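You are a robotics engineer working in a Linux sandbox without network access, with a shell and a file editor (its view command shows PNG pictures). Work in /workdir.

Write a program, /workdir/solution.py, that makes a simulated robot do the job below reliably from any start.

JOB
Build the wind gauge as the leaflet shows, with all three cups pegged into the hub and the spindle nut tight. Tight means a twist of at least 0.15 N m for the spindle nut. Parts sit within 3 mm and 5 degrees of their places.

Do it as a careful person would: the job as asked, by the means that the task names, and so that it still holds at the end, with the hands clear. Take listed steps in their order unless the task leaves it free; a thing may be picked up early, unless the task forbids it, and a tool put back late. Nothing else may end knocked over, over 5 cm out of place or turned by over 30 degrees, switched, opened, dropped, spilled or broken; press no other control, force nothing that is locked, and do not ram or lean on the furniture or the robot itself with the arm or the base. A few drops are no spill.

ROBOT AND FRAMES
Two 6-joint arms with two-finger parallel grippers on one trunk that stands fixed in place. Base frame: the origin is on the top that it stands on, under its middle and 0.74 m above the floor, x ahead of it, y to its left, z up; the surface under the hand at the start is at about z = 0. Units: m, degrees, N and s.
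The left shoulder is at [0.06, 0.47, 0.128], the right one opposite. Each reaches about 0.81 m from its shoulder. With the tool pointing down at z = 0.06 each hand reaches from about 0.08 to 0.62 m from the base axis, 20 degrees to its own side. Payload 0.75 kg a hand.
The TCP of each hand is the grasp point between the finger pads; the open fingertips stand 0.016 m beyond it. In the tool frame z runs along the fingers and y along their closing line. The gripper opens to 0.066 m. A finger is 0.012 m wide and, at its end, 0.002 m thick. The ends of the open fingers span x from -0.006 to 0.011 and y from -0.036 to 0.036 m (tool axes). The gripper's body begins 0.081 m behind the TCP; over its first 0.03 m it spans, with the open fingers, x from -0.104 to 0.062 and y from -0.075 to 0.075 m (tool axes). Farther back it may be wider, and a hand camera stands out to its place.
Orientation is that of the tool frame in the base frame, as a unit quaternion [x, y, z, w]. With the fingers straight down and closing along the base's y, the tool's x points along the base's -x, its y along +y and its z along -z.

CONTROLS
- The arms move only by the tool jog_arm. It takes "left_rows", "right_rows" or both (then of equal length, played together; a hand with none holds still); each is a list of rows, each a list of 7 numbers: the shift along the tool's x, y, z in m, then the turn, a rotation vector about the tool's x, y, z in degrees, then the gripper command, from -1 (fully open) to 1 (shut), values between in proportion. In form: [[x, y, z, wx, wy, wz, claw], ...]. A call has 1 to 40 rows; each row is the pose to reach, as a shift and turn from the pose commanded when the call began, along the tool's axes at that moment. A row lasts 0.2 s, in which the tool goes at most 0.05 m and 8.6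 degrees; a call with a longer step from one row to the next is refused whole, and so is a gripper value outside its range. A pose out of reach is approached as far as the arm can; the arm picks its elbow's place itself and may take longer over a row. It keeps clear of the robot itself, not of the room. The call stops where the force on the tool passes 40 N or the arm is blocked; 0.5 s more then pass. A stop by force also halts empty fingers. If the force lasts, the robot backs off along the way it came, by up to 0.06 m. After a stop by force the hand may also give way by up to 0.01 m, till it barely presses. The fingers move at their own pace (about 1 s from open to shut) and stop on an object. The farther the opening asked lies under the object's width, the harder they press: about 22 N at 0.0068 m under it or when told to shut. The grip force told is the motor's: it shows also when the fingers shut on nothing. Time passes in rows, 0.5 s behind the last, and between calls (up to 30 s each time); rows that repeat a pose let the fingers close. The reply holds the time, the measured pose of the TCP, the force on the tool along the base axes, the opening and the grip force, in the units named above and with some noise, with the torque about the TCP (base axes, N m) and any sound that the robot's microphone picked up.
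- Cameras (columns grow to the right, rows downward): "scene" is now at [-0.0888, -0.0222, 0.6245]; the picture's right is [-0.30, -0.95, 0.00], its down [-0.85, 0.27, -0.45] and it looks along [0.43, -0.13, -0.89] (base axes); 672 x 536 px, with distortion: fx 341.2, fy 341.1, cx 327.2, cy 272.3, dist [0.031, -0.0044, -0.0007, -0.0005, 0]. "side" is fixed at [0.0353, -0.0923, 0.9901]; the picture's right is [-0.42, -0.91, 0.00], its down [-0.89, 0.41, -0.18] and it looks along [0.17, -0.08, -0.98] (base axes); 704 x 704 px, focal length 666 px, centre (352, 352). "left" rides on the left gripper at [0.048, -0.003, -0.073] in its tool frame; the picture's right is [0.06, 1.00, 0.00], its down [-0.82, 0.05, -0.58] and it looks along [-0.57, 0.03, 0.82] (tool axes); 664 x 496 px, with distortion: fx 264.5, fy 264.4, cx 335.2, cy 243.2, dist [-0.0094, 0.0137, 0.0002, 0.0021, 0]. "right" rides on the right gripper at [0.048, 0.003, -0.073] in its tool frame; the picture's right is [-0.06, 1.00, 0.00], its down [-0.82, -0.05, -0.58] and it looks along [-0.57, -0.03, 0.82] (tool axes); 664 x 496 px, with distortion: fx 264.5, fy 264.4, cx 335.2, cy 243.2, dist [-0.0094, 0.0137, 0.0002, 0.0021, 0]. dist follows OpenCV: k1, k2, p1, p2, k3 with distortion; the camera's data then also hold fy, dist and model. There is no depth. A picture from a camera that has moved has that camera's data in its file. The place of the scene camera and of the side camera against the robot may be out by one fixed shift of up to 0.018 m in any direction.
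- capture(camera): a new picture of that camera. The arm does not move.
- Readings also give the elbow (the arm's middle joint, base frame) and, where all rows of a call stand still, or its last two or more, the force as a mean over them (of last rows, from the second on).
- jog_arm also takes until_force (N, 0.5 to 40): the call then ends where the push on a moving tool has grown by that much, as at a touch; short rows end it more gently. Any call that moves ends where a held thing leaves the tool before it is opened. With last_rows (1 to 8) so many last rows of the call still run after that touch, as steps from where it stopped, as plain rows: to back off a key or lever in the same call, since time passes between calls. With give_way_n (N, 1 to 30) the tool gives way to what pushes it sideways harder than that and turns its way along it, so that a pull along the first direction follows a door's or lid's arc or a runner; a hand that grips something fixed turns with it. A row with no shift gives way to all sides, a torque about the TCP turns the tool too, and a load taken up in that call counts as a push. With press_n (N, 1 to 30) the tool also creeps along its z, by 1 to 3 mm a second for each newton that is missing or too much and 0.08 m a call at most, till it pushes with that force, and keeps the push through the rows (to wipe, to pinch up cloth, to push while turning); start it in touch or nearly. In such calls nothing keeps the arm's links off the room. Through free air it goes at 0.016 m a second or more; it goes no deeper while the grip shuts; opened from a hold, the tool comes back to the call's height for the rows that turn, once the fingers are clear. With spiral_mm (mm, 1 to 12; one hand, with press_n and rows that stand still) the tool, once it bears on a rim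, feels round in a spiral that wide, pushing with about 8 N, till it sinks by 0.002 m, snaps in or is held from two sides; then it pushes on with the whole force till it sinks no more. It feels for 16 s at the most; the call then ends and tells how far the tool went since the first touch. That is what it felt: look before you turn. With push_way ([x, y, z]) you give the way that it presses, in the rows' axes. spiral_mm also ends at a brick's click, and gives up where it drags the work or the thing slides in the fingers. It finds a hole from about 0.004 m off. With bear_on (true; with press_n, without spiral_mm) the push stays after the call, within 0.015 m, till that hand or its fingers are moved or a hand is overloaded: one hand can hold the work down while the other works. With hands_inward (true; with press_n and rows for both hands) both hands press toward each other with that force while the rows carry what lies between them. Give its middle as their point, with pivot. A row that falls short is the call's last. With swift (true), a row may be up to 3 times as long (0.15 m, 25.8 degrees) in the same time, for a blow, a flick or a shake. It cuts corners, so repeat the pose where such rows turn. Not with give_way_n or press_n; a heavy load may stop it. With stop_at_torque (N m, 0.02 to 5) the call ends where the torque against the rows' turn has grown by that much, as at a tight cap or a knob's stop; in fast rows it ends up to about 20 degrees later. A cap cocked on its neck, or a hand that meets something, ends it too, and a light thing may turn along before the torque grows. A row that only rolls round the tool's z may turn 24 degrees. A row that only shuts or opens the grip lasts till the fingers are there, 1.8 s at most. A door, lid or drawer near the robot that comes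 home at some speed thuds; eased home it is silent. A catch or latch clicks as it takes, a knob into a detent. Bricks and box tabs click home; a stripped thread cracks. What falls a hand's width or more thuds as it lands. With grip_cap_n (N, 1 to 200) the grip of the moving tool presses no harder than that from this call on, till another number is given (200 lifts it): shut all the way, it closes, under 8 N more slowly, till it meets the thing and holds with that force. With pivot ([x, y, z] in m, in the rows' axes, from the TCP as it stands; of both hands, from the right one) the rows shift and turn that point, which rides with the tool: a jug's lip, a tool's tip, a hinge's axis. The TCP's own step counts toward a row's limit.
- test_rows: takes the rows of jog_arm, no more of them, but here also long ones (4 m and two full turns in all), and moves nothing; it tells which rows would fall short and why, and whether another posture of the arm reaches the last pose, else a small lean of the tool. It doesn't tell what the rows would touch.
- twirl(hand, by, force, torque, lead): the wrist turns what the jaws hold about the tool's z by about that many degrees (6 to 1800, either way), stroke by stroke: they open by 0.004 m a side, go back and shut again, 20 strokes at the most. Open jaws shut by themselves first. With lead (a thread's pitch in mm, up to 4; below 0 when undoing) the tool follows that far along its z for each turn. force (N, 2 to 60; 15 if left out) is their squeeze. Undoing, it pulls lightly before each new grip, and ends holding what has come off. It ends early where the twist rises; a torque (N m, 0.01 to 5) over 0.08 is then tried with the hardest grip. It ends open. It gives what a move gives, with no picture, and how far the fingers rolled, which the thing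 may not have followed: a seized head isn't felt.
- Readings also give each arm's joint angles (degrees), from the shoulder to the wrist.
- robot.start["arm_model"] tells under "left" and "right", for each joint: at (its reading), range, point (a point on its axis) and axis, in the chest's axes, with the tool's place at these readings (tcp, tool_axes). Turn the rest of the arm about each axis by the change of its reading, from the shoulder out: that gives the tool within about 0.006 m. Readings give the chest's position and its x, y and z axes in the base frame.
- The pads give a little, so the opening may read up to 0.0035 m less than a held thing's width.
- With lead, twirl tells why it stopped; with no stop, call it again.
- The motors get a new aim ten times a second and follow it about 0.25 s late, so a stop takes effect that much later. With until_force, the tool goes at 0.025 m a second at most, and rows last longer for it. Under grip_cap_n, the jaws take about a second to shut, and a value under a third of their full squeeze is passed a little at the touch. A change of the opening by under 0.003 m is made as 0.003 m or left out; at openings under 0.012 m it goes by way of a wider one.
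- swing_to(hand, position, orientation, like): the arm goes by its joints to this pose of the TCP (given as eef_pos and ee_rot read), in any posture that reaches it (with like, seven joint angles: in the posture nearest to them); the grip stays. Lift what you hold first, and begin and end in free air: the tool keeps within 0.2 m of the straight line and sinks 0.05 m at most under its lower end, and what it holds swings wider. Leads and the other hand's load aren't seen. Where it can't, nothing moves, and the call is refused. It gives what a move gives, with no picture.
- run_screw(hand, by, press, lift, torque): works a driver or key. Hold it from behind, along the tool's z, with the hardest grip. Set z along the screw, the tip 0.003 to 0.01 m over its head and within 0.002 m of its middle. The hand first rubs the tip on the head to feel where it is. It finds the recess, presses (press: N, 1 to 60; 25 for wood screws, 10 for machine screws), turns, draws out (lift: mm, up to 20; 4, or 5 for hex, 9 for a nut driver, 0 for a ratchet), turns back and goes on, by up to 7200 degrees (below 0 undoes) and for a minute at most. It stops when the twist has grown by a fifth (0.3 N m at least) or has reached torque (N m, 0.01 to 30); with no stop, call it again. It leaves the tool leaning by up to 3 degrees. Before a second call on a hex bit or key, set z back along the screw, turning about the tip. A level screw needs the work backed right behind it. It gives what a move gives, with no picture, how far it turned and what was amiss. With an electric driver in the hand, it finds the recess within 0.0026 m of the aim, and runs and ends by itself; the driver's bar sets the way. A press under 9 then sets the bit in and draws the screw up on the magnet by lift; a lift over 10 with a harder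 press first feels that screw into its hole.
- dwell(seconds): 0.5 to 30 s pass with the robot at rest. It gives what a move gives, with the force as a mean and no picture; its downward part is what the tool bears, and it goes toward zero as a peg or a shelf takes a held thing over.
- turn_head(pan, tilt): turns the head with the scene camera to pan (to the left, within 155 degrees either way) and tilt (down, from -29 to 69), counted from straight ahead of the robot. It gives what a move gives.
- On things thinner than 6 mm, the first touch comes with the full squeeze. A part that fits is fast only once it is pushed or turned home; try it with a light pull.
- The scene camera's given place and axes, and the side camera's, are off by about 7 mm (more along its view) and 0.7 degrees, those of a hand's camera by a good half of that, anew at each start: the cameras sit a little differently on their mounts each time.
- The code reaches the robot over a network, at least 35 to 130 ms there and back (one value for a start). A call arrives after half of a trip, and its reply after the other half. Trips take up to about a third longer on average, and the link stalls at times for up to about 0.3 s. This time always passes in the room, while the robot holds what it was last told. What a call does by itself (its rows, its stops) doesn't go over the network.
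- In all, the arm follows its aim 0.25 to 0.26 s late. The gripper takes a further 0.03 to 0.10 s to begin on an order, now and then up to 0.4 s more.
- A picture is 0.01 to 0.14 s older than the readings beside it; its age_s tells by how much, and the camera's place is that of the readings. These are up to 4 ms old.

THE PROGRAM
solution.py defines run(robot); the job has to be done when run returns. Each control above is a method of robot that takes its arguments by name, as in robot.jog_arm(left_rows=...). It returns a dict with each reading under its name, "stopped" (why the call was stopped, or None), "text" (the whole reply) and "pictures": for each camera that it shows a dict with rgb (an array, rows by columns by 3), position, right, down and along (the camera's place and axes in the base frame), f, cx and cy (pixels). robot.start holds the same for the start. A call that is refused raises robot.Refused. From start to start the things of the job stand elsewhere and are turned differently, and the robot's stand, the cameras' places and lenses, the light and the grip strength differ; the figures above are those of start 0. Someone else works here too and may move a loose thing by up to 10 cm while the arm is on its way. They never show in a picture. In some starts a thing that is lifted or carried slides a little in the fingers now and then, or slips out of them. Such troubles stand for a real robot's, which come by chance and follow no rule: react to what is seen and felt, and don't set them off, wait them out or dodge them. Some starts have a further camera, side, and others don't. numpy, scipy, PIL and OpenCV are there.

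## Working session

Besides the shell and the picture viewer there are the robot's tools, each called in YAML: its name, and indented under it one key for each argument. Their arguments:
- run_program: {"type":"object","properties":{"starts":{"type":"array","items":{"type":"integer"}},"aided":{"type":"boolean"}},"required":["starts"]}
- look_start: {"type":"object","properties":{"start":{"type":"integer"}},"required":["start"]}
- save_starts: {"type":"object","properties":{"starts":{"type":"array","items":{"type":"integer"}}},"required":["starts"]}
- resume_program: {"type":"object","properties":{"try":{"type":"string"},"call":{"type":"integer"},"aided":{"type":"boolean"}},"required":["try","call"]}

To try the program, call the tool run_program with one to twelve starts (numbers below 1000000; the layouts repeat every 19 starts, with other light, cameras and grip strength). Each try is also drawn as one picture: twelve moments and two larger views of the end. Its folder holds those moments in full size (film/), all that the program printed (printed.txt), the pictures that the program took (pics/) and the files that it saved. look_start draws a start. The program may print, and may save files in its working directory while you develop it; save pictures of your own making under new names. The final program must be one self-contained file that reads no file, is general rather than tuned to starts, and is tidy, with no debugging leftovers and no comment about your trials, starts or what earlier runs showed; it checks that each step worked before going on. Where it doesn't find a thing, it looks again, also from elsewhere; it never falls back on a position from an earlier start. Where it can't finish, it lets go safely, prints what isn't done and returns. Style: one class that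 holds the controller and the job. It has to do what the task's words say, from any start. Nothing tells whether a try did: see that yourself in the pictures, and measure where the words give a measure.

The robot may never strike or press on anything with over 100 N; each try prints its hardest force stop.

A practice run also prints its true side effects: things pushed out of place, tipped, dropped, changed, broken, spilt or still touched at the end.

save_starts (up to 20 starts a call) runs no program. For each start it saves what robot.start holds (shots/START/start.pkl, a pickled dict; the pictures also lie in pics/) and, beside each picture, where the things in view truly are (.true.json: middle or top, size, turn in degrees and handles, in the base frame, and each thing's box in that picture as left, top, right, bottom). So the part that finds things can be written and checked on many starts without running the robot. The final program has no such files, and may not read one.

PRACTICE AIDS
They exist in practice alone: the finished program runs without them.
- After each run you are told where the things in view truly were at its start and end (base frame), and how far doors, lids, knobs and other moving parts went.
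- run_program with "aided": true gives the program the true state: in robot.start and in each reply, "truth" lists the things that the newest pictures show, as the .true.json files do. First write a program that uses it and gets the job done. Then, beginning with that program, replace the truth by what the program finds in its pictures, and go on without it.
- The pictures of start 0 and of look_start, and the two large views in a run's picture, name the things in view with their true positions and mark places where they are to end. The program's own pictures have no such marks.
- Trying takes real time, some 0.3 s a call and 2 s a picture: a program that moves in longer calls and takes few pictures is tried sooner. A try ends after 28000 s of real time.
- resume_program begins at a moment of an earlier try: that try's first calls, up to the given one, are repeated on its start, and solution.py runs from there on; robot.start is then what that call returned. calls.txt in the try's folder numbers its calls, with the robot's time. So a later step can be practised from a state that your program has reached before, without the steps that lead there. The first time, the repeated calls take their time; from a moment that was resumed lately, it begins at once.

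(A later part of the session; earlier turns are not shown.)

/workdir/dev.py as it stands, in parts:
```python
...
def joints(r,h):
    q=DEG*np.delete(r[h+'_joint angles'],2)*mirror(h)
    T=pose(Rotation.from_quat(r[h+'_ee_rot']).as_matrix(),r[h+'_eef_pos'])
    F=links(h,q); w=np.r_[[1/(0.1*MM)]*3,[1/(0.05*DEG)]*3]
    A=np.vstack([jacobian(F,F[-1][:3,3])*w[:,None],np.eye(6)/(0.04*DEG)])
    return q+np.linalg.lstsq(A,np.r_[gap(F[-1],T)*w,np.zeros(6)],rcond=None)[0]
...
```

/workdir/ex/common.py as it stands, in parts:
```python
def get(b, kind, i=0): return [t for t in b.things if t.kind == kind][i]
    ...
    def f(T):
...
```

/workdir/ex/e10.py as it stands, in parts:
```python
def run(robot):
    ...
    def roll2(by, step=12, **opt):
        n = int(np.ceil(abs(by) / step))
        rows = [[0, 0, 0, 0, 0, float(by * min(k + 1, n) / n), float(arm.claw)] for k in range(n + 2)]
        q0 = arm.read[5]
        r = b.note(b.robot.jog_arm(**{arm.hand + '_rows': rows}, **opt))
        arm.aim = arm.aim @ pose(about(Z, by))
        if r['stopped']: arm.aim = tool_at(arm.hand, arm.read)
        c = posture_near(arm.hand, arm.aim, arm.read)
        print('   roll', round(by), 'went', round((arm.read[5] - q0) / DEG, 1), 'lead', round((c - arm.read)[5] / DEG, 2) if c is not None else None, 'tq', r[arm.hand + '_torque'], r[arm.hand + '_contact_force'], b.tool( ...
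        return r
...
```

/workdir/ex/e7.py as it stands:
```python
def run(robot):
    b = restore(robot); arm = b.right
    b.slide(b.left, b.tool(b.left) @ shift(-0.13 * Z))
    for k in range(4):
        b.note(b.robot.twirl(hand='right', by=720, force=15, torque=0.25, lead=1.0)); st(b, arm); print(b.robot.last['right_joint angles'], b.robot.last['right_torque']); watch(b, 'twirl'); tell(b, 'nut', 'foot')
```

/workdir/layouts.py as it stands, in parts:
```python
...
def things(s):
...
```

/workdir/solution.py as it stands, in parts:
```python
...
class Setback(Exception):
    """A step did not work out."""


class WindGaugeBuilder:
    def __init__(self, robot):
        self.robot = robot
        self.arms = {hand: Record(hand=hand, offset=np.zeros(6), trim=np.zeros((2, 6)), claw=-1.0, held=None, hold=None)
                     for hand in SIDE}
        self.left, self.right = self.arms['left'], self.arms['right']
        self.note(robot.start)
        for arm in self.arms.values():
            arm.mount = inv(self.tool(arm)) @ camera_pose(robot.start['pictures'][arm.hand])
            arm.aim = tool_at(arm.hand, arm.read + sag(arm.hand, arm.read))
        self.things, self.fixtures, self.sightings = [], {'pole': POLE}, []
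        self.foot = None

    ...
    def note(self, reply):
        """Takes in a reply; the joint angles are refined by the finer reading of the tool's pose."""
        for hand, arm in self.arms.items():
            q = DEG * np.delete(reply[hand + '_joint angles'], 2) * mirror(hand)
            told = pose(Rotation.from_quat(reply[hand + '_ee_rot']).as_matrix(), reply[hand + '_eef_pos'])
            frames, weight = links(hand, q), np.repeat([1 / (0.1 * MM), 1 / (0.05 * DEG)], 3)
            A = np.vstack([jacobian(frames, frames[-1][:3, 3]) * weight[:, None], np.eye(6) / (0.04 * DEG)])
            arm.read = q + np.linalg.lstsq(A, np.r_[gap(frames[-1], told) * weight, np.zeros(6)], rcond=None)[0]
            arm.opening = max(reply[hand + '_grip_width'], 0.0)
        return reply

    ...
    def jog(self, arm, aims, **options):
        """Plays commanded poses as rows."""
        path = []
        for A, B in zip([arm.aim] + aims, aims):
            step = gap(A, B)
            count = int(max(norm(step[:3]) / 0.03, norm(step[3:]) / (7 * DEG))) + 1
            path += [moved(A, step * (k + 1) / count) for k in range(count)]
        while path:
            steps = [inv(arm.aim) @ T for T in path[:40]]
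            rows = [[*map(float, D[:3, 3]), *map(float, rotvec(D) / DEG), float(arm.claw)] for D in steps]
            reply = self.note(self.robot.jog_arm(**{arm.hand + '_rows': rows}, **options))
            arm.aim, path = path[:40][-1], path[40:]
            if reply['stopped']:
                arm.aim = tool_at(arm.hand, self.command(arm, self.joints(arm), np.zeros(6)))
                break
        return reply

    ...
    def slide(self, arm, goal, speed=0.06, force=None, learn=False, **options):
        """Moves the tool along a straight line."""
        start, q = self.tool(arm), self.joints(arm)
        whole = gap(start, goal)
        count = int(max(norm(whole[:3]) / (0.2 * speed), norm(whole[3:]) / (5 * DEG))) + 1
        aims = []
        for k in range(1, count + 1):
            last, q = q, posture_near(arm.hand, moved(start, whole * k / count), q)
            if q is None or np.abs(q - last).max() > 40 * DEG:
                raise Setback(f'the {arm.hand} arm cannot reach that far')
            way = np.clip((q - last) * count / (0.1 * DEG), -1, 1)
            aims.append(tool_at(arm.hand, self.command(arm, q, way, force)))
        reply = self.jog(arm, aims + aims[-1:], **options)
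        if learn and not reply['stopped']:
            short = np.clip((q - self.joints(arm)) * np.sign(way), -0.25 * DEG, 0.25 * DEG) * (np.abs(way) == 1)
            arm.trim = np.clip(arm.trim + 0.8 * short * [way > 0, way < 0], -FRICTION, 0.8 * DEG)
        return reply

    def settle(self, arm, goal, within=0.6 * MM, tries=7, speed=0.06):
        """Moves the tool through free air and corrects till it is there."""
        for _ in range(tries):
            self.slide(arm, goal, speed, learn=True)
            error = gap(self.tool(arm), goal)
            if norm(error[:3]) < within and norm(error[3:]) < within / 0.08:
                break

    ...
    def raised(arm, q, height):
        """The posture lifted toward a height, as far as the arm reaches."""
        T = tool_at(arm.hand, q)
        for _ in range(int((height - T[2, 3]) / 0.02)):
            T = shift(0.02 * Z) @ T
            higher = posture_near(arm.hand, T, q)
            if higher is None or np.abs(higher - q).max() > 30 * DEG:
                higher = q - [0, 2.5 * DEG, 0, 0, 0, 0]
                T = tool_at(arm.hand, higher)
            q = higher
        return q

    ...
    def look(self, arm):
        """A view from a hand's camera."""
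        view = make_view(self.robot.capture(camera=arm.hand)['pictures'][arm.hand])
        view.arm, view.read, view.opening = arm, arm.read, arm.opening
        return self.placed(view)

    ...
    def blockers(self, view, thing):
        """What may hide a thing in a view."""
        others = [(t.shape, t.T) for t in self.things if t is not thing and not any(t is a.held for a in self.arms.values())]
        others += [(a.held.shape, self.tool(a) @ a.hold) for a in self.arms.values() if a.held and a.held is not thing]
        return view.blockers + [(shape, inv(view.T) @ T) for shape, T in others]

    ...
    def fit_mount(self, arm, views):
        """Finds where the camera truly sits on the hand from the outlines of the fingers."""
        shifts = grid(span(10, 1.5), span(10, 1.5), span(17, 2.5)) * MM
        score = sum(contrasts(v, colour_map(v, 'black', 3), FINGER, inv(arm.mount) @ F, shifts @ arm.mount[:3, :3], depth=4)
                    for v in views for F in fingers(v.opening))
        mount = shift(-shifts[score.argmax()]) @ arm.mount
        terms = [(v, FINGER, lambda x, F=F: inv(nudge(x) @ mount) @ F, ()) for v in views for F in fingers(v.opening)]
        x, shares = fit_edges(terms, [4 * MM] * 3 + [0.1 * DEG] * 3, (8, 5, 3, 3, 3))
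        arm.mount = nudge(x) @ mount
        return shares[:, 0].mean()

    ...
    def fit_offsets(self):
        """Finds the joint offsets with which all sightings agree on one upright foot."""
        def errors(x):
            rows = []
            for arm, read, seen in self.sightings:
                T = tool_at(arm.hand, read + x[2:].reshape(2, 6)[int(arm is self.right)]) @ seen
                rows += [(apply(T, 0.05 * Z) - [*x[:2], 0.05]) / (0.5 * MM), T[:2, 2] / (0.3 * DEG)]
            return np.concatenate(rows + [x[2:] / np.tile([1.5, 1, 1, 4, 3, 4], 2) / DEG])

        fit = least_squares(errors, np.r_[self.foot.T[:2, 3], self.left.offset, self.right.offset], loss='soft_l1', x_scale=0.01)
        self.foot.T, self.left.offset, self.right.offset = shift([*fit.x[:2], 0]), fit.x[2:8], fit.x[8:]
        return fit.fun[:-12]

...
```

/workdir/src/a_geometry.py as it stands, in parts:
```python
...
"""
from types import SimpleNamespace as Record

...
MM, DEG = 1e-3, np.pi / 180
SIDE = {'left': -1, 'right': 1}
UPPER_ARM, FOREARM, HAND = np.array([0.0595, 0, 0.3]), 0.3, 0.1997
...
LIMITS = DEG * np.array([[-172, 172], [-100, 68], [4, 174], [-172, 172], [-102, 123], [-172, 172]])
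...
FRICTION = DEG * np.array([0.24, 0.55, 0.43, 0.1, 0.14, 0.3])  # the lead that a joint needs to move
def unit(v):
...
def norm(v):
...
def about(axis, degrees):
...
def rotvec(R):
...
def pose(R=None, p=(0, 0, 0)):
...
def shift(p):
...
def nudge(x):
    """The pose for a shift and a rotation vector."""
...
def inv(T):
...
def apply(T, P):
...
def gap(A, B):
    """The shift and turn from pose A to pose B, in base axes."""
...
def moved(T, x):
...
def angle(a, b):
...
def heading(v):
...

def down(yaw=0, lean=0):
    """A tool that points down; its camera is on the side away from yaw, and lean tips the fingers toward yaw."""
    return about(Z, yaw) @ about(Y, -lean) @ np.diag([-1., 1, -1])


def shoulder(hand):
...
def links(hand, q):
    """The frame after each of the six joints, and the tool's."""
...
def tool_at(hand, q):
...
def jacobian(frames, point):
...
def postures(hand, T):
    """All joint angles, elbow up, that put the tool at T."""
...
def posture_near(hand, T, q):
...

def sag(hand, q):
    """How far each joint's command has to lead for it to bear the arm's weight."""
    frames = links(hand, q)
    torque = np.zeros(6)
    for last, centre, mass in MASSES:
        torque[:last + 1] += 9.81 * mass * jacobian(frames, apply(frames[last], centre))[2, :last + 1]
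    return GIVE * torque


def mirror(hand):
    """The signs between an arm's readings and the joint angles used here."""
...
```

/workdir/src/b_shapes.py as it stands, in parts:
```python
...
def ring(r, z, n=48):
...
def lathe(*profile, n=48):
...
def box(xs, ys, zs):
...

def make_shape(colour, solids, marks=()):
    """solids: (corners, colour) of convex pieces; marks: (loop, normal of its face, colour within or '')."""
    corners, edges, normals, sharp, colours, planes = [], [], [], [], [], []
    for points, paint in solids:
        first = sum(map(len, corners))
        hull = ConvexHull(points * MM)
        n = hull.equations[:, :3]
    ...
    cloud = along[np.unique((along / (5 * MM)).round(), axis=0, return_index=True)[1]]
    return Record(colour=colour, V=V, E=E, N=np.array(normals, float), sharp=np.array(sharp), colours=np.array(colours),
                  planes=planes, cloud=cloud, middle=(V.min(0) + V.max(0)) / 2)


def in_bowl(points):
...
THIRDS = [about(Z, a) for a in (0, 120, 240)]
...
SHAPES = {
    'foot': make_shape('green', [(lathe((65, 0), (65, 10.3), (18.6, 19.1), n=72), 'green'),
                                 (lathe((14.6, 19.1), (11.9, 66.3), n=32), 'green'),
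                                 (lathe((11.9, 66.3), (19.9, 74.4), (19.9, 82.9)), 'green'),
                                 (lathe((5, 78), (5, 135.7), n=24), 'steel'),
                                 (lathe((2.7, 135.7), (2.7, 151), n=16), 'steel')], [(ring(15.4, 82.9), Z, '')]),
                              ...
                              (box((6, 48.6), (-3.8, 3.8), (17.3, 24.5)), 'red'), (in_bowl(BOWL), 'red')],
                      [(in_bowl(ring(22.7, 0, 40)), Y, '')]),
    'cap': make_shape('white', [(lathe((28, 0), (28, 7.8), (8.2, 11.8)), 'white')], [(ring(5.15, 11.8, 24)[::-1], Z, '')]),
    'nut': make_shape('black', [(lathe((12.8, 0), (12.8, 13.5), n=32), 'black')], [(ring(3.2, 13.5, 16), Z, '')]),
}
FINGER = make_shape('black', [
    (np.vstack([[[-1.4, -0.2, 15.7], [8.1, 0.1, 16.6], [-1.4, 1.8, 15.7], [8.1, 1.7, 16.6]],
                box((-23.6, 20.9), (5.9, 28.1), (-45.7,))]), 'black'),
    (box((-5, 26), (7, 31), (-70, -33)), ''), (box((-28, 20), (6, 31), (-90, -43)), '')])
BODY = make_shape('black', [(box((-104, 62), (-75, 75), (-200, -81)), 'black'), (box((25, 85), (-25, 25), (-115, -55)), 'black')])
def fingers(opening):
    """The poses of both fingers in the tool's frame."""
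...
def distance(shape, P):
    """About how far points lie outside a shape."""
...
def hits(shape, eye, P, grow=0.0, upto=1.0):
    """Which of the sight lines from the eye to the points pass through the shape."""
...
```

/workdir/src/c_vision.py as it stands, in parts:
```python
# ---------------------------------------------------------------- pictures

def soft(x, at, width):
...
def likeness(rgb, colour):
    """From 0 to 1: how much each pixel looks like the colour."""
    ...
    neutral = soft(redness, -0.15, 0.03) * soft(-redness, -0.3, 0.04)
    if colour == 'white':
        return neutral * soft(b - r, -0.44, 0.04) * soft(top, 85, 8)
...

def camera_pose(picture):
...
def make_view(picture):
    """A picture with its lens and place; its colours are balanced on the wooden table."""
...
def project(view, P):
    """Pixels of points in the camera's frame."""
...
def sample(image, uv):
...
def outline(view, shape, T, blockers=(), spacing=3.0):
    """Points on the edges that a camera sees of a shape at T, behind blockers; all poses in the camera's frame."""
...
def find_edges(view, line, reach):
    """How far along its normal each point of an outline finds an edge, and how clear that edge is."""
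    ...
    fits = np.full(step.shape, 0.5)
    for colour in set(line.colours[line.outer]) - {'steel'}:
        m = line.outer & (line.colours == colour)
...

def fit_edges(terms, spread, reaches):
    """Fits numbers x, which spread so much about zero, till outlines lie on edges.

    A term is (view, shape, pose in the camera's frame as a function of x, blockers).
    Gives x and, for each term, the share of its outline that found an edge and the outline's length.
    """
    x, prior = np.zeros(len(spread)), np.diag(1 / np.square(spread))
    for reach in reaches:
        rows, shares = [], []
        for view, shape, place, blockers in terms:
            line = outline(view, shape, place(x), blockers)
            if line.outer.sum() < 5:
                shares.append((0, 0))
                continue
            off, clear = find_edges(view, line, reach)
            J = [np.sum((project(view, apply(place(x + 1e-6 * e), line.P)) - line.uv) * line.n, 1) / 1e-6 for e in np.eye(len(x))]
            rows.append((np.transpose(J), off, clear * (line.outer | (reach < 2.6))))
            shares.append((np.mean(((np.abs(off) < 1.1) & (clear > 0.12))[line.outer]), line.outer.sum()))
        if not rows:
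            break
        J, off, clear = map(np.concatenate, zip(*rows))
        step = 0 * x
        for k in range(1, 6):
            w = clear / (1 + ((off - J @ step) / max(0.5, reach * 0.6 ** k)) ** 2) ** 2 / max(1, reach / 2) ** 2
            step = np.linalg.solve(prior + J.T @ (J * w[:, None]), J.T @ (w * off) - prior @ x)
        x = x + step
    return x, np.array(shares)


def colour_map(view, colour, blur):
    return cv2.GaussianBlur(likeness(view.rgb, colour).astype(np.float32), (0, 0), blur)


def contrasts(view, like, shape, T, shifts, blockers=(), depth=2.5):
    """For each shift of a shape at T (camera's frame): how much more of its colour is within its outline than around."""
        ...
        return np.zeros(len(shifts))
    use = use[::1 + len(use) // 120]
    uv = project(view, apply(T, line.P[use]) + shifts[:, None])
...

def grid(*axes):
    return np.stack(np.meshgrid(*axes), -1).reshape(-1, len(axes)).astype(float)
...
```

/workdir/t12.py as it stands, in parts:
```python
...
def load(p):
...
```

```bash
cd /workdir; mkdir -p old && cp -r src old/src_ctx2 && python3 - <<'EOF'
import re
p='src/a_geometry.py'; s=open(p).read()
s=s.replace('''def down(yaw=0, lean=0):''','''def tilt(T):
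    return angle(T[:3, 2], Z)


def stood_up(T, pivot):
    """A pose turned upright about one of its points by the shortest way."""
    R = about(unit(np.cross(T[:3, 2], Z) + 1e-9 * X), tilt(T)) @ T[:3, :3]
    return pose(R, apply(T, pivot) - R @ pivot)


def grid(*axes):
    return np.stack(np.meshgrid(*axes), -1).reshape(-1, len(axes)).astype(float)


def span(reach, step):
    return np.arange(-round(reach / step), round(reach / step) + 1) * step


def short_of(wanted, value):
    return np.maximum(wanted - value, 0)


def down(yaw=0, lean=0):''')
s=s.replace('''def sag(hand, q):''','''def strain(q):
    """A cost for a posture that is near a joint's end, stretched out or twisted."""
    margins = np.r_[np.minimum(q - LIMITS[:, 0], LIMITS[:, 1] - q), abs(q[4]) - 12 * DEG, q[2] - 25 * DEG] / DEG
    return np.sum(short_of(15, margins) ** 2) / 40 + abs(q[3]) / np.pi


def sag(hand, q):''')
open(p,'w').write(s)

p='src/b_shapes.py'; s=open(p).read()
s=s.replace("'steel'","'any'")
s=s.replace("(lathe((12.8, 0), (12.8, 13.5), n=32), 'black')], [(ring(3.2, 13.5, 16), Z, '')]),","(lathe((12.5, 0), (12.5, 13.6), n=32), 'black')]),\n    'board': make_shape('wood', [(box((-80, 80), (-150, 150), (0, 8)), 'any')]),")
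s+='''

# ---------------------------------------------------------------- how the parts lie, are held and sit

SPINDLE_TIP, BOARD_TOP = 0.151, 0.008
PAD = np.array([0.003, 0, 0.011])  # where the fingers hold a part, in the tool's frame
SOCKETS = [pose(R) @ shift([0.0182, 0, 0.004]) for R in THIRDS]
BOWL_UP = about(Y, -14) @ about(X, 90)


def resting(tilts, spins=(0,)):
    """Orientations of a round part at these tilts, toward all sides."""
    return [about(Z, yaw) @ about(Y, lean) @ about(Z, spin) for lean in tilts for spin in spins
            for yaw in range(0, 360 if lean % 180 else 1, 30)]


# count; radius from above; height when put on; height of the fingertips; width held; opening; orientations at rest
PARTS = {kind: Record(count=count, radius=radius * MM, seat=seat * MM, tips=tips * MM, width=width * MM, opening=opening * MM, rests=rests)
         for kind, (count, radius, seat, tips, width, opening, rests) in {
    'cup': (3, 20, 98.5, 0, 7.2, 26, [about(Z, yaw) @ R for R in (np.eye(3), BOWL_UP, about(X, -90)) for yaw in range(0, 360, 15)]),
    'hub': (1, 25, 94.5, 22.5, 20, 38, resting([0], range(0, 120, 15)) + resting([95, 152, 180], (0, 60))),
    'cap': (1, 25, 125.5, 2, 54, 66, resting([0, 14])),
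    'bearing': (1, 12, 80, 5.5, 29.3, 48, resting([0, 25, 45, 90])),
    'nut': (1, 11, 144, 3, 24.7, 44, resting([0, 25, 45, 90]))}.items()}


@cache
def grasps(kind):
    """Poses of the tool in a part's frame, each with a cost."""
    part, shape, found = PARTS[kind], SHAPES[kind], []
    if kind == 'cup':
        for face, yaw, lean in grid([0, -90, 90], [0, 180], np.arange(-56, 60, 10)):
            R = about(X, face) @ about(Y, lean) @ down(yaw)
            found.append((pose(R, [0.025, 0, 0.0209] - R @ PAD), yaw / 60 + (lean / 25) ** 2))
    else:
        for yaw, lean in grid(np.arange(0, 360, 15), span(90, 10)):
            R, height = down(yaw, lean), part.tips + (5 + 3 * abs(np.sin(lean * DEG))) * MM
            found.append((pose(R, height * Z - R @ PAD), (lean / 18) ** 2))
    return [(G, cost) for G, cost in found
            if all(distance(FINGER, apply(inv(G @ F), shape.cloud)).min() > 0.5 * MM for F in fingers(part.width + 4 * MM))]
'''
open(p,'w').write(s)
p='src/a_geometry.py'; s=open(p).read()
s=s.replace("from types import","from functools import cache\nfrom types import")
open(p,'w').write(s)

p='src/c_vision.py'; s=open(p).read()
s=s[:s.index("def grid(")].rstrip()+'\n'
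s=s.replace("{'steel'}","{'any'}")
s=s.replace('''    if colour == 'white':''','''    if colour == 'wood':
        return neutral * soft(r - b, 0.46, 0.04) * soft(top, 60, 8)
    if colour == 'white':''')
a=s.index("def fit_edges"); b=s.index("def colour_map")
s=s[:a]+'''def fit_edges(terms, spread, reaches):
    """Fits numbers x, which spread so much about zero, till outlines lie on edges.

    A term is (view, shape, pose in the camera's frame as a function of x, blockers); blur may swell each a little.
    Gives x and, for each term, the share of its outline that found an edge and the outline's length.
    """
    n = len(spread)
    x, prior = np.zeros(n + len(terms)), np.diag(1 / np.square(np.r_[spread, [0.15] * len(terms)]))
    for reach in reaches:
        rows, shares = [], []
        for (view, shape, place, blockers), own in zip(terms, np.eye(len(terms))):
            line = outline(view, shape, place(x[:n]), blockers)
            if line.outer.sum() < 8:
                shares.append((0, 0))
                continue
            off, clear = find_edges(view, line, reach)
            swell = np.outer(line.outer, own)
            off -= swell @ x[n:]
            J = [np.sum((project(view, apply(place(x[:n] + 1e-6 * e), line.P)) - line.uv) * line.n, 1) / 1e-6 for e in np.eye(n)]
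            rows.append((np.column_stack([*J, swell]), off, clear * (line.outer | (reach < 2.6))))
            shares.append((np.mean(((np.abs(off) < 1.1) & (clear > 0.12))[line.outer]), line.outer.sum()))
        if not rows:
            break
        J, off, clear = map(np.concatenate, zip(*rows))
        step = 0 * x
        for k in range(1, 6):
            w = clear / (1 + ((off - J @ step) / max(0.5, reach * 0.6 ** k)) ** 2) ** 2 / max(1, reach / 2) ** 2
            step = np.linalg.solve(prior + J.T @ (J * w[:, None]), J.T @ (w * off) - prior @ x)
        x = x + step
    return x[:n], np.array(shares)


'''+s[b:]
s=s.replace("use = use[::1 + len(use) // 120]","use = use[::1 + len(use) // 70]")
s+='''

CELL = 2.5 * MM
TABLE = np.dstack(np.meshgrid(np.arange(-0.05, 0.75, CELL), np.arange(-0.75, 0.65, CELL)))


def from_above(view, colour, z):
    """A map of the table: how much the view shows the colour at height z."""
    P = apply(inv(view.T), np.dstack([TABLE, np.full(TABLE.shape[:2], z)]))
    uv = project(view, P)
    seen = (P[..., 2] > 0.4 * norm(P)) & (uv > 0).all(-1) & (uv < view.rgb.shape[1::-1]).all(-1)
    return sample(likeness(view.rgb, colour).astype(np.float32), uv) * seen


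def ring_mean(image, inner, outer):
    steps = span(outer, CELL)
    r = np.hypot(steps[:, None], steps)
    kernel = (r >= inner) & (r <= outer)
    return cv2.filter2D(image, -1, kernel / kernel.sum())


def spots(view, colour, radius, z=0.012):
    """The places, likeliest first, where a view shows a patch of this colour and size with wood around it."""
    around = ring_mean(from_above(view, 'wood', z), 1.3 * radius + 5 * MM, 1.6 * radius + 11 * MM)
    score = ring_mean(from_above(view, colour, z), 0, radius) * around
    peaks = (score == cv2.dilate(score, np.ones((15, 15)))) & (score > 0.1)
    return [np.r_[xy, z] for xy in TABLE[peaks][np.argsort(-score[peaks])]]


def standing_sheets(view, beyond):
    """Points on the large white sheets that lean back behind the work."""
    white = ((from_above(view, 'white', 0) > 0.5) & (TABLE[..., 0] > beyond)).astype(np.uint8)
    white = cv2.morphologyEx(cv2.morphologyEx(white, cv2.MORPH_CLOSE, np.ones((9, 9))), cv2.MORPH_OPEN, np.ones((29, 29)))
    fronts = [row[cells.argmax()] for row, cells in zip(TABLE[::6], white[::6]) if cells.any()]
    return np.array([[x + 0.5 * z, y, z] for x, y in fronts for z in np.arange(0, 0.29, 0.02)]).reshape(-1, 3)
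'''
open(p,'w').write(s)
EOF
cat > src/d_motion.py <<'EOF'
# ---------------------------------------------------------------- the controller and the job

OPEN = 0.066
ORDER = ('bearing', 'hub', 'cup', 'cup', 'cup', 'cap', 'nut')
TRUNK = np.vstack([lathe(*[(58 if z < 90 else 35, z) for z in range(0, 600, 20)], n=24) * MM]
                  + [lathe(*[(100 if z < 30 else 70, z) for z in range(0, 190, 20)], n=24) * MM + shoulder(hand) * [1, 1, 0] for hand in SIDE])


class Setback(Exception):
    """A step did not work out."""


class WindGaugeBuilder:
    def __init__(self, robot):
        self.robot = robot
        self.arms = {hand: Record(hand=hand, offset=np.zeros(6), trim=np.zeros((2, 6)), claw=-1.0, held=None, hold=None, parked=False)
                     for hand in SIDE}
        self.left, self.right = self.arms['left'], self.arms['right']
        self.note(robot.start)
        for arm in self.arms.values():
            arm.mount = inv(self.tool(arm)) @ camera_pose(robot.start['pictures'][arm.hand])
            arm.aim = tool_at(arm.hand, arm.read + sag(arm.hand, arm.read))
        self.things, self.boards, self.fixtures, self.sightings = [], [], [TRUNK], []
        self.foot, self.scene_shift, self.tight = None, np.zeros(3), False
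        self.setbacks, self.dice = 0, np.random.default_rng(0)

    # ------------------------------------------------------------ readings

    def note(self, reply):
        """Takes in a reply; the joint angles are refined by the finer reading of the tool's pose."""
        for hand, arm in self.arms.items():
            q = DEG * np.delete(reply[hand + '_joint angles'], 2) * mirror(hand)
            told = pose(Rotation.from_quat(reply[hand + '_ee_rot']).as_matrix(), reply[hand + '_eef_pos'])
            frames, weight = links(hand, q), np.repeat([1 / (0.1 * MM), 1 / (0.05 * DEG)], 3)
            A = np.vstack([jacobian(frames, frames[-1][:3, 3]) * weight[:, None], np.eye(6) / (0.04 * DEG)])
            arm.read = q + np.linalg.lstsq(A, np.r_[gap(frames[-1], told) * weight, np.zeros(6)], rcond=None)[0]
            arm.opening, arm.twist = max(reply[hand + '_grip_width'], 0.0), -reply[hand + '_torque'][2]
        return reply

    def after_move(self, arm, reply, in_contact=False):
        """Keeps track of the commanded pose and of what the hand holds."""
        self.note(reply)
        if reply['stopped'] or in_contact:
            arm.aim = tool_at(arm.hand, self.command(arm, self.joints(arm), np.zeros(6)))
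        if arm.held and arm.opening < 0.5 * PARTS[arm.held.kind].width:
            lost, arm.held = arm.held, None
            self.forget(lost)
            raise Setback(f'the {lost.kind} slipped out of the fingers')
        return reply

    @staticmethod
    def joints(arm):
        return arm.read + arm.offset

    def tool(self, arm):
        return tool_at(arm.hand, self.joints(arm))

    def forget(self, thing):
        self.things = [t for t in self.things if t is not thing]

    def parts(self, kind, fitted):
        return [t for t in self.things if t.kind == kind and t.fitted == fitted]

    # ------------------------------------------------------------ moving

    @staticmethod
    def command(arm, q, way):
        """The joint angles to ask for so that the soft joints, moving that way, end at q."""
        return q - arm.offset + sag(arm.hand, q) + way * (FRICTION + np.where(way > 0, arm.trim[0], arm.trim[1]))

    def jog(self, arm, aims, **options):
        """Plays commanded poses as rows."""
        path = []
        for A, B in zip([arm.aim] + aims, aims):
            step = gap(A, B)
            count = int(max(norm(step[:3]) / 0.03, norm(step[3:]) / (8.2 * DEG))) + 1
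            path += [moved(A, step * (k + 1) / count) for k in range(count)]
        while path:
            steps = [inv(arm.aim) @ T for T in path[:40]]
            rows = [[*map(float, D[:3, 3]), *map(float, rotvec(D) / DEG), float(arm.claw)] for D in steps]
            reply = self.robot.jog_arm(**{arm.hand + '_rows': rows}, **options)
            arm.aim, path = path[:40][-1], path[40:]
            if self.after_move(arm, reply, 'press_n' in options)['stopped']:
                break
        return reply

    def swing(self, arm, q):
        ask = self.command(arm, q, np.sign(q - self.joints(arm)))
        T = tool_at(arm.hand, ask)
        reply = self.robot.swing_to(hand=arm.hand, position=T[:3, 3].tolist(), orientation=Rotation.from_matrix(T[:3, :3]).as_quat().tolist(),
                                    like=np.insert(ask * mirror(arm.hand) / DEG, 2, 0).tolist())
        arm.aim = T
        if self.after_move(arm, reply)['stopped']:
            raise Setback(f'the {arm.hand} arm was stopped on its way')

    def slide(self, arm, goal, speed=0.06, learn=False):
        """Moves the tool along a straight line."""
        start, q = self.tool(arm), self.joints(arm)
        whole = gap(start, goal)
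        count = int(max(norm(whole[:3]) / (0.2 * speed), norm(whole[3:]) / (5 * DEG))) + 1
        aims = []
        for k in range(1, count + 1):
            last, q = q, posture_near(arm.hand, moved(start, whole * k / count), q)
            if q is None or np.abs(q - last).max() > 40 * DEG:
                raise Setback(f'the {arm.hand} arm cannot reach that far')
            way = np.clip((q - last) * count / (0.1 * DEG), -1, 1)
            aims.append(tool_at(arm.hand, self.command(arm, q, way)))
        if self.jog(arm, aims + aims[-1:])['stopped']:
            raise Setback(f'the {arm.hand} hand met something')
        if learn:
            short = np.clip((q - self.joints(arm)) * np.sign(way), -0.25 * DEG, 0.25 * DEG) * (np.abs(way) == 1)
            arm.trim = np.clip(arm.trim + 0.8 * short * [way > 0, way < 0], -FRICTION, 0.8 * DEG)

    def settle(self, arm, goal, within=0.6 * MM, tries=7):
        """Moves the tool through free air and corrects till it is there."""
        for _ in range(tries):
            error = gap(self.tool(arm), goal)
            if norm(error[:3]) < within and norm(error[3:]) < within / 0.08:
                break
            self.slide(arm, goal, learn=True)

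    def roll(self, arm, degrees, pivot=0.0, **options):
        """Turns the hand about a line along its fingers, so far along the tool's x."""
        line = shift(pivot * X)
        angles = [*np.linspace(0, degrees, 2 + int(abs(degrees) / 8))[1:], degrees, degrees]
        return self.jog(arm, [arm.aim @ line @ pose(about(Z, a)) @ inv(line) for a in angles], **options)

    def set_jaws(self, arm, opening):
        claw = 1 - 2 * opening / OPEN
        if claw != arm.claw or abs(arm.opening - opening) > 4 * MM:
            arm.claw = claw
            self.jog(arm, [arm.aim] * 2)

    # ------------------------------------------------------------ keeping clear

    def obstacles(self, *skip):
        skip = (*skip, self.left.held, self.right.held)
        return np.vstack([apply(t.T, t.shape.cloud) for t in self.things if not any(t is s for s in skip)] + self.fixtures)

    def ground(self, P, margin=3 * MM):
        """The height of the table or board under points."""
        on = [(np.abs(apply(inv(T), P)[..., :2]) < SHAPES['board'].V.max(0)[:2] + margin).all(-1) for T in self.boards]
        return BOARD_TOP * np.any(on, axis=0)

    def clearance(self, arm, q, points, opening, load=None):
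        """How far the fingers with a load (shape, pose in the hand) and the rest of the arm are from the points, and all from the ground."""
        frames = links(arm.hand, q)
        T, elbow, wrist = frames[-1], frames[2][:3, 3], frames[4][:3, 3]
        along = np.clip((points - elbow) @ (wrist - elbow) / FOREARM ** 2, 0, 1)
        room = np.array([0.04, norm(points - elbow - along[:, None] * (wrist - elbow)).min() - 0.05, wrist[2] - 0.06])
        points = points[norm(points - T[:3, 3]) < 0.27]
        for i, shape, place in [(1, BODY, T)] + [(0, FINGER, T @ F) for F in fingers(opening)] + ([(0, load[0], T @ load[1])] if load else []):
            P, corners = apply(inv(place), points), apply(place, shape.V)
            near = P[((P > shape.V.min(0) - 0.04) & (P < shape.V.max(0) + 0.04)).all(1)]
            room[i] = min(room[i], distance(shape, near).min(initial=0.04))
            room[2] = min(room[2], np.min(corners[:, 2] - self.ground(corners)) - 0.008 * i)
        return room

    def effort(self, arm, path, points, opening, below=np.inf):
        """A cost for taking the tool through these poses, and the posture to begin in; none if it costs more than below."""
        best = below, None
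        for first in postures(arm.hand, path[0]):
            qs = [first]
            for T in path[1:]:
                q = posture_near(arm.hand, T, qs[-1])
                if q is not None and np.abs(q - qs[-1]).max() < 50 * DEG:
                    qs.append(q)
            cost = max(map(strain, qs))
            if len(qs) == len(path) and cost < best[0]:
                room = np.min([self.clearance(arm, q, points, opening) for q in qs], axis=0) / MM
                cost += short_of([12, 30, 1], room) ** 2 @ [1 / 25, 1 / 90, 1 / 4]
                if np.all(room > [0.5, 5, -7]) and cost < best[0]:
                    best = cost, first
        return best

    def travel(self, arm, q):
        """Swings to joint angles by the first way that keeps clear of everything; the other arm makes room first."""
        other = self.left if arm is self.right else self.right
        arm.parked = True
        self.park(other)
        arm.parked = False
        points, start = self.obstacles(), self.joints(arm)
        room = lambda p: self.clearance(arm, p, points, arm.opening, arm.held and (arm.held.shape, arm.hold))
        need = np.min([[0.022, 0.025, 0.07], room(start) - 2 * MM, room(q) - 2 * MM], axis=0)
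        ways = [[]] + [[self.raised(arm, p, height) for p in ends] for height in (0.14, 0.2, 0.26, 0.33) for ends in ([start], [q], [start, q])]
        best = -np.inf, None
        for way in ways:
            stops = [start, *way, q]
            spare = min(np.min(room(p) - need) for a, b in zip(stops, stops[1:])
                        for p in np.linspace(a, b, 2 + int(np.abs(b - a) @ [30, 30, 20, 12, 12, 6])))
            if spare > best[0]:
                best = spare, stops
            if spare >= 0:
                break
        for a, b in zip(best[1], best[1][1:]):
            if np.abs(b - a).max() > 0.2 * DEG:
                self.swing(arm, b)

    @staticmethod
    def raised(arm, q, height):
        """The posture lifted toward a height, as far as the arm reaches."""
        T = tool_at(arm.hand, q)
        for _ in range(int((height - T[2, 3]) / 0.02)):
            T = shift(0.02 * Z) @ T
            higher = posture_near(arm.hand, T, q)
            if higher is None or np.abs(higher - q).max() > 30 * DEG:
                higher = q - [0, 2.5 * DEG, 0, 0, 0, 0]
                T = tool_at(arm.hand, higher)
            q = higher
        return q

    def park(self, arm):
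        if not arm.parked:
            self.travel(arm, min(postures(arm.hand, pose(down(), [0.3, -0.47 * SIDE[arm.hand], 0.25])), key=strain))
            arm.parked = True
EOF
cat > src/e_seeing.py <<'EOF'
    # ------------------------------------------------------------ seeing

    def look(self, arm):
        """A view from a hand's camera."""
        view = make_view(self.robot.capture(camera=arm.hand)['pictures'][arm.hand])
        view.arm, view.read, view.opening = arm, arm.read, arm.opening
        return self.placed(view)

    @staticmethod
    def placed(view):
        arm = view.arm
        view.T = tool_at(arm.hand, view.read + arm.offset) @ arm.mount
        view.blockers = [(FINGER, inv(arm.mount) @ F) for F in fingers(view.opening)]
        return view

    def look_from(self, arm, q):
        self.travel(arm, q)
        self.set_jaws(arm, OPEN)
        self.jog(arm, [arm.aim] * 2)
        return self.look(arm)

    def look_at(self, point, earlier=(), slant=30, away=0.11):
        """A close view of a point, at about that slant and from another side than the earlier views."""
        options, points = [], self.obstacles()
        for arm in self.arms.values():
            toward = heading(point - shoulder(arm.hand))
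            for side, lean, roll in grid([0, -45, 45], [0, 20, 40, 60], np.arange(0, 360, 45)):
                R = down(toward + side, lean) @ about(Z, roll)
                T = pose(R, point - R @ [-0.01, 0, away])
                eye = apply(T, arm.mount[:3, 3])
                cost = ((angle(eye - point, Z) - slant) / 12) ** 2 + 3 * arm.parked + 0.5 * norm(rotvec(R @ self.tool(arm)[:3, :3].T))
                cost += sum(short_of(45, angle(eye - point, v.T[:3, 3] - point)) / 3 for v in earlier)
                options.append((cost + self.whim(), arm, T, eye))
        best = np.inf, None, None
        for cost, arm, T, eye in sorted(options, key=lambda o: o[0]):
            if cost < best[0]:
                aside = point + 0.02 * np.array([X, Y, -X, -Y])
                cost += 2 * sum(hits(t.shape, apply(inv(t.T), eye), apply(inv(t.T), aside), 5 * MM, 0.7).sum() for t in self.things)
                more, q = self.effort(arm, [T], points, OPEN, best[0] - cost)
                if q is not None and np.all(self.clearance(arm, q, points, OPEN) > [0.02, 0.015, 0.045]):
                    best = cost + more, arm, q
        if best[1] is None:
            raise Setback('no hand can get a view there')
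        return self.look_from(*best[1:])

    def whim(self):
        """A chance cost that makes plans vary after setbacks."""
        return self.dice.random() * min(self.setbacks, 4)

    def blockers(self, view, thing):
        """What may hide a thing in a view."""
        held = {id(arm.held): self.tool(arm) @ arm.hold for arm in self.arms.values() if arm.held}
        return view.blockers + [(t.shape, inv(view.T) @ held.get(id(t), t.T)) for t in self.things if t is not thing]

    def refine(self, thing, T, views, spread, reaches=(6, 4, 3, 2, 2), axes=np.eye(3)):
        """Fits a thing's pose; spread is in mm and degrees along the axes. Gives the pose and the share of the outline found."""
        frame = pose(axes, apply(T, thing.shape.middle))
        at = lambda x: frame @ nudge(x) @ inv(frame) @ T
        terms = [(v, thing.shape, lambda x, v=v: inv(v.T) @ at(x), self.blockers(v, thing)) for v in views]
        x, shares = fit_edges(terms, np.array(spread) * np.repeat([MM, DEG], 3), reaches)
        return at(x), shares[:, 0] @ shares[:, 1] / max(shares[:, 1].sum(), 20)

    def search(self, thing, views, poses, shifts, blur=1.5):
        """The poses, each shifted to where the thing's colour fills its outline best, with that score; the best first."""
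        seen, found = [(v, colour_map(v, thing.shape.colour, blur), self.blockers(v, thing)) for v in views], []
        for T in poses:
            score = np.mean([contrasts(v, like, thing.shape, inv(v.T) @ T, shifts @ v.T[:3, :3], blockers, blur + 0.7)
                             for v, like, blockers in seen], axis=0)
            found.append((score.max(), shift(shifts[score.argmax()]) @ T))
        return sorted(found, key=lambda f: -f[0])

    # ------------------------------------------------------------ calibration

    def scene_views(self):
        """Views from the head, turned to several sides, with both arms out of the way."""
        self.park(self.left)
        self.park(self.right)
        for pan in (-12, 25, -45):
            self.note(self.robot.turn_head(pan=pan, tilt=58))
            view = make_view(self.robot.capture(camera='scene')['pictures']['scene'])
            view.T = shift(self.scene_shift) @ view.T
            yield view

    def find_foot(self):
        """Finds the foot from the head; what is built on it is taken to have gone with it."""
        foot = self.foot or Record(kind='foot', shape=SHAPES['foot'], T=np.eye(4), fitted=True)
        for view in self.scene_views():
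            for spot in spots(view, 'green', 0.055)[:3]:
                T = self.search(foot, [view], [shift(spot * [1, 1, 0])], grid(span(24, 3), span(24, 3), [0]) * MM)[0][1]
                T, share = self.refine(foot, T, [view], (8, 8, 0.1, 1, 1, 0.01), (4, 3, 2, 2))
                if share > 0.55:
                    if not self.foot:
                        self.foot = foot
                        self.things.append(foot)
                        self.fixtures.append(standing_sheets(view, T[0, 3] + 0.08))
                    return self.move_gauge(shift((T[:3, 3] - foot.T[:3, 3]) * [1, 1, 0]))
        raise Setback('the foot is not to be seen')

    def move_gauge(self, M):
        for thing in self.things:
            if thing.fitted:
                thing.T = M @ thing.T

    @staticmethod
    def fit_mount(arm, views):
        """Finds where the camera truly sits on the hand from the outlines of the fingers."""
        shifts = grid(span(10, 1.5), span(10, 1.5), span(17, 2.5)) * MM
        score = sum(contrasts(v, colour_map(v, 'black', 3), FINGER, inv(arm.mount) @ F, shifts @ arm.mount[:3, :3], depth=4)
                    for v in views for F in fingers(v.opening))
        mount = shift(-shifts[score.argmax()]) @ arm.mount
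        terms = [(v, FINGER, lambda x, F=F: inv(nudge(x) @ mount) @ F, ()) for v in views for F in fingers(v.opening)]
        arm.mount = nudge(fit_edges(terms, [4 * MM] * 3 + [0.1 * DEG] * 3, (8, 5, 3, 3, 3))[0]) @ mount

    def fit_offsets(self):
        """Finds the joint offsets with which all sightings agree on one upright foot."""
        def errors(x):
            rows = []
            for arm, read, seen in self.sightings:
                T = tool_at(arm.hand, read + x[2:].reshape(2, 6)[int(arm is self.right)]) @ seen
                rows += [(apply(T, 0.05 * Z) - [*x[:2], 0.05]) / (0.5 * MM), T[:2, 2] / (0.3 * DEG)]
            return np.concatenate(rows + [x[2:] / np.tile([1.5, 1, 1, 4, 3, 4], 2) / DEG])

        fit = least_squares(errors, np.r_[self.foot.T[:2, 3], self.left.offset, self.right.offset], loss='soft_l1', x_scale=0.01)
        self.foot.T, self.left.offset, self.right.offset = shift([*fit.x[:2], 0]), fit.x[2:8], fit.x[8:]
        return fit.fun[:-12]

    def calibrate(self):
        """Looks at the foot from several sides with each hand, to learn where the hands and cameras truly are."""
        self.sightings, self.scene_shift = [], np.zeros(3)
        self.find_foot()
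        from_head = self.foot.T[:3, 3]
        for arm in (self.left, self.right):
            views, toward = [], heading(from_head - shoulder(arm.hand))
            for side, lean, roll in ((0, 10, 0), (-25, 25, 70), (0, 20, 140), (25, 25, -70), (0, 65, -90), (0, 65, 90)):
                for more in (0, 10, 20, 30):
                    R = down(toward + side, lean + more) @ about(Z, roll)
                    q = posture_near(arm.hand, pose(R, from_head + 0.07 * Z - R @ [-0.035, 0, 0.16]), self.joints(arm) * [1, 1, 1, 0, 1, 1])
                    if q is not None and abs(q[4]) > 12 * DEG and np.all(self.clearance(arm, q, self.obstacles(), OPEN) > [0.035, 0.035, 0.07]):
                        views.append(self.look_from(arm, q))
                        break
            self.fit_mount(arm, views)
            for view in map(self.placed, views):
                T = self.search(self.foot, [view], [self.foot.T], grid(span(48, 4), span(48, 4), span(16, 8)) * MM, 3)[0][1]
                T, share = self.refine(self.foot, T, [view], (10, 10, 10, 5, 5, 0.01), (12, 8, 5, 3, 2, 2))
                log('sighting', arm.hand, share)
                if share > 0.75:
                    self.sightings.append((arm, view.read, arm.mount @ inv(view.T) @ T))
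            if sum(s[0] is arm for s in self.sightings) < 3:
                raise Setback(f'the {arm.hand} hand did not get to see the foot well')
        r = self.fit_offsets()
        log('cal', len(self.sightings), np.sqrt(np.mean(r.reshape(-1, 5) ** 2, 0)), self.foot.T[:2, 3] / MM, self.left.offset / DEG, self.right.offset / DEG)
        self.scene_shift = self.foot.T[:3, 3] - from_head

    # ------------------------------------------------------------ finding the parts

    def overviews(self):
        yield from self.scene_views()
        for x, y in ((0.42, -0.1), (0.42, 0.2), (0.2, 0.2), (0.2, -0.1), (0.25, -0.4), (0.42, -0.4), (0.25, -0.6), (0.3, 0.45)):
            yield self.look_at(np.array([x, y, 0]), slant=10, away=0.23)

    def survey(self, *needed):
        """Looks for the parts whose places are not known, till those of the needed kinds are."""
        lacks = lambda kind: sum(t.kind == kind for t in self.things) < PARTS[kind].count
        tried, views = [], self.overviews()
        while any(map(lacks, needed)) and (view := next(views, None)):
            for kind in filter(lacks, PARTS):
                colour, fresh = SHAPES[kind].colour, 0
                for spot in spots(view, colour, PARTS[kind].radius):
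                    P = apply(inv(view.T), [spot])
                    alike = view.blockers + [(t.shape, inv(view.T) @ t.T) for t in self.things if t.shape.colour == colour]
                    if any(hits(shape, inv(T)[:3, 3], apply(inv(T), P), 0.008, 1.1)[0] for shape, T in alike):
                        continue
                    if lacks(kind) and fresh < 2 and sum(k == kind and norm(p - spot) < 0.03 for k, p in tried) < 2:
                        tried.append((kind, spot))
                        fresh += not self.inspect(kind, spot, view)

    def inspect(self, kind, spot, overview):
        """Looks closely whether a part lies at a spot, and how."""
        thing = Record(kind=kind, shape=SHAPES[kind], fitted=False)
        poses = [pose(R, np.r_[spot[:2] - (R @ thing.shape.heart)[:2], -(thing.shape.V @ R[2]).min()]) for R in PARTS[kind].rests]
        try:
            views = [self.look_at(spot)]
            score, T = self.search(thing, views, poses, grid(span(33, 3), span(33, 3), [6]) * MM, 2.5)[0]
            log('glance', kind, spot / MM, score)
            if score < 0.3:
                return False
            heart = apply(T, thing.shape.heart)
            views.append(self.look_at(apply(T, thing.shape.middle), views))
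        except Setback:
            return False
        found = self.search(thing, views, [shift((heart - spot) * [1, 1, 0]) @ T for T in poses], grid(span(12, 2), span(12, 2), [0, 6, 12]) * MM, 2)
        fits = [self.refine(thing, T, views, (4, 4, 4, 10, 10, 10)) for _, T in found[:4]]
        thing.T, share = max(fits, key=lambda fit: fit[1])
        if kind != 'cup' and np.sin(tilt(thing.T) * DEG) < 0.35 * BOARD_TOP / thing.shape.V[:, 0].max() and tilt(thing.T) < 90:
            thing.T, share = self.refine(thing, stood_up(thing.T, thing.shape.middle), views, (4, 4, 4, 0.01, 0.01, 10), (3, 2, 2))
        log_fit('inspect', thing, views, share, [round(f[1], 2) for f in fits], round(found[0][0], 2))
        if share < 0.6 or any(t.kind == kind and norm(apply(t.T, t.shape.middle) - apply(thing.T, t.shape.middle)) < 0.01 for t in self.things):
            return False
        self.things.append(thing)
        self.note_board(thing, overview)
        return True

    def note_board(self, thing, view):
        """The hub on its pin and a cup in its socket tell where their boards are, with the other pin and sockets."""
        if thing.kind not in ('hub', 'cup') or tilt(thing.T) > 8 or not 0.004 < thing.T[2, 3] < 0.018:
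            return
        frame = pose(about(Z, heading(thing.T[:3, 0])), thing.T[:3, 3] * [1, 1, 0])
        if thing.kind == 'hub':
            frames, middle = [frame @ pose(R) for R in THIRDS], [0.01, 0.005, 0]
            posts = [lathe(*[(4, z) for z in (12, 18, 24)], n=6) + [x, y, 0] for x, y in ((0, 0), (46, -84))]
        else:
            frames, middle = [frame], [0.04, -0.0115, 0]
            posts = [grid(span(10, 5), span(10, 5) + y, (15, 22, 29)) for y in (-95, 0, 95)]
        board = Record(shape=SHAPES['board'])
        frame = max(frames, key=lambda F: self.refine(board, F @ shift(middle), [view], (10, 10, 0.1, 0.1, 0.1, 2), (9, 6, 4, 2, 2))[1])
        if not self.ground(frame[:3, 3]):
            self.boards.append(frame @ shift(middle))
            self.fixtures.append(apply(frame, np.vstack(posts) * MM))
EOF
python3 - <<'EOF'
p='/workdir/src/b_shapes.py'; s=open(p).read()
s=s.replace("def make_shape(colour, solids, marks=()):","def make_shape(colour, solids, marks=(), heart=None):")
s=s.replace('''colour within or '')."""''','''colour within or '').

    The heart is the middle of its main patch of colour.
    """''')
s=s.replace("    return Record(colour=colour, V=V","    middle = (V.min(0) + V.max(0)) / 2\n    return Record(colour=colour, V=V")
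s=s.replace("middle=(V.min(0) + V.max(0)) / 2)","middle=middle, heart=middle if heart is None else np.array(heart) * MM)")
s=s.replace("[(in_bowl(ring(22.7, 0, 40)), Y, '')]),","[(in_bowl(ring(22.7, 0, 40)), Y, '')], (72.6, -6, 20.9)),")
open(p,'w').write(s)
EOF
```

```text
(no output)
```

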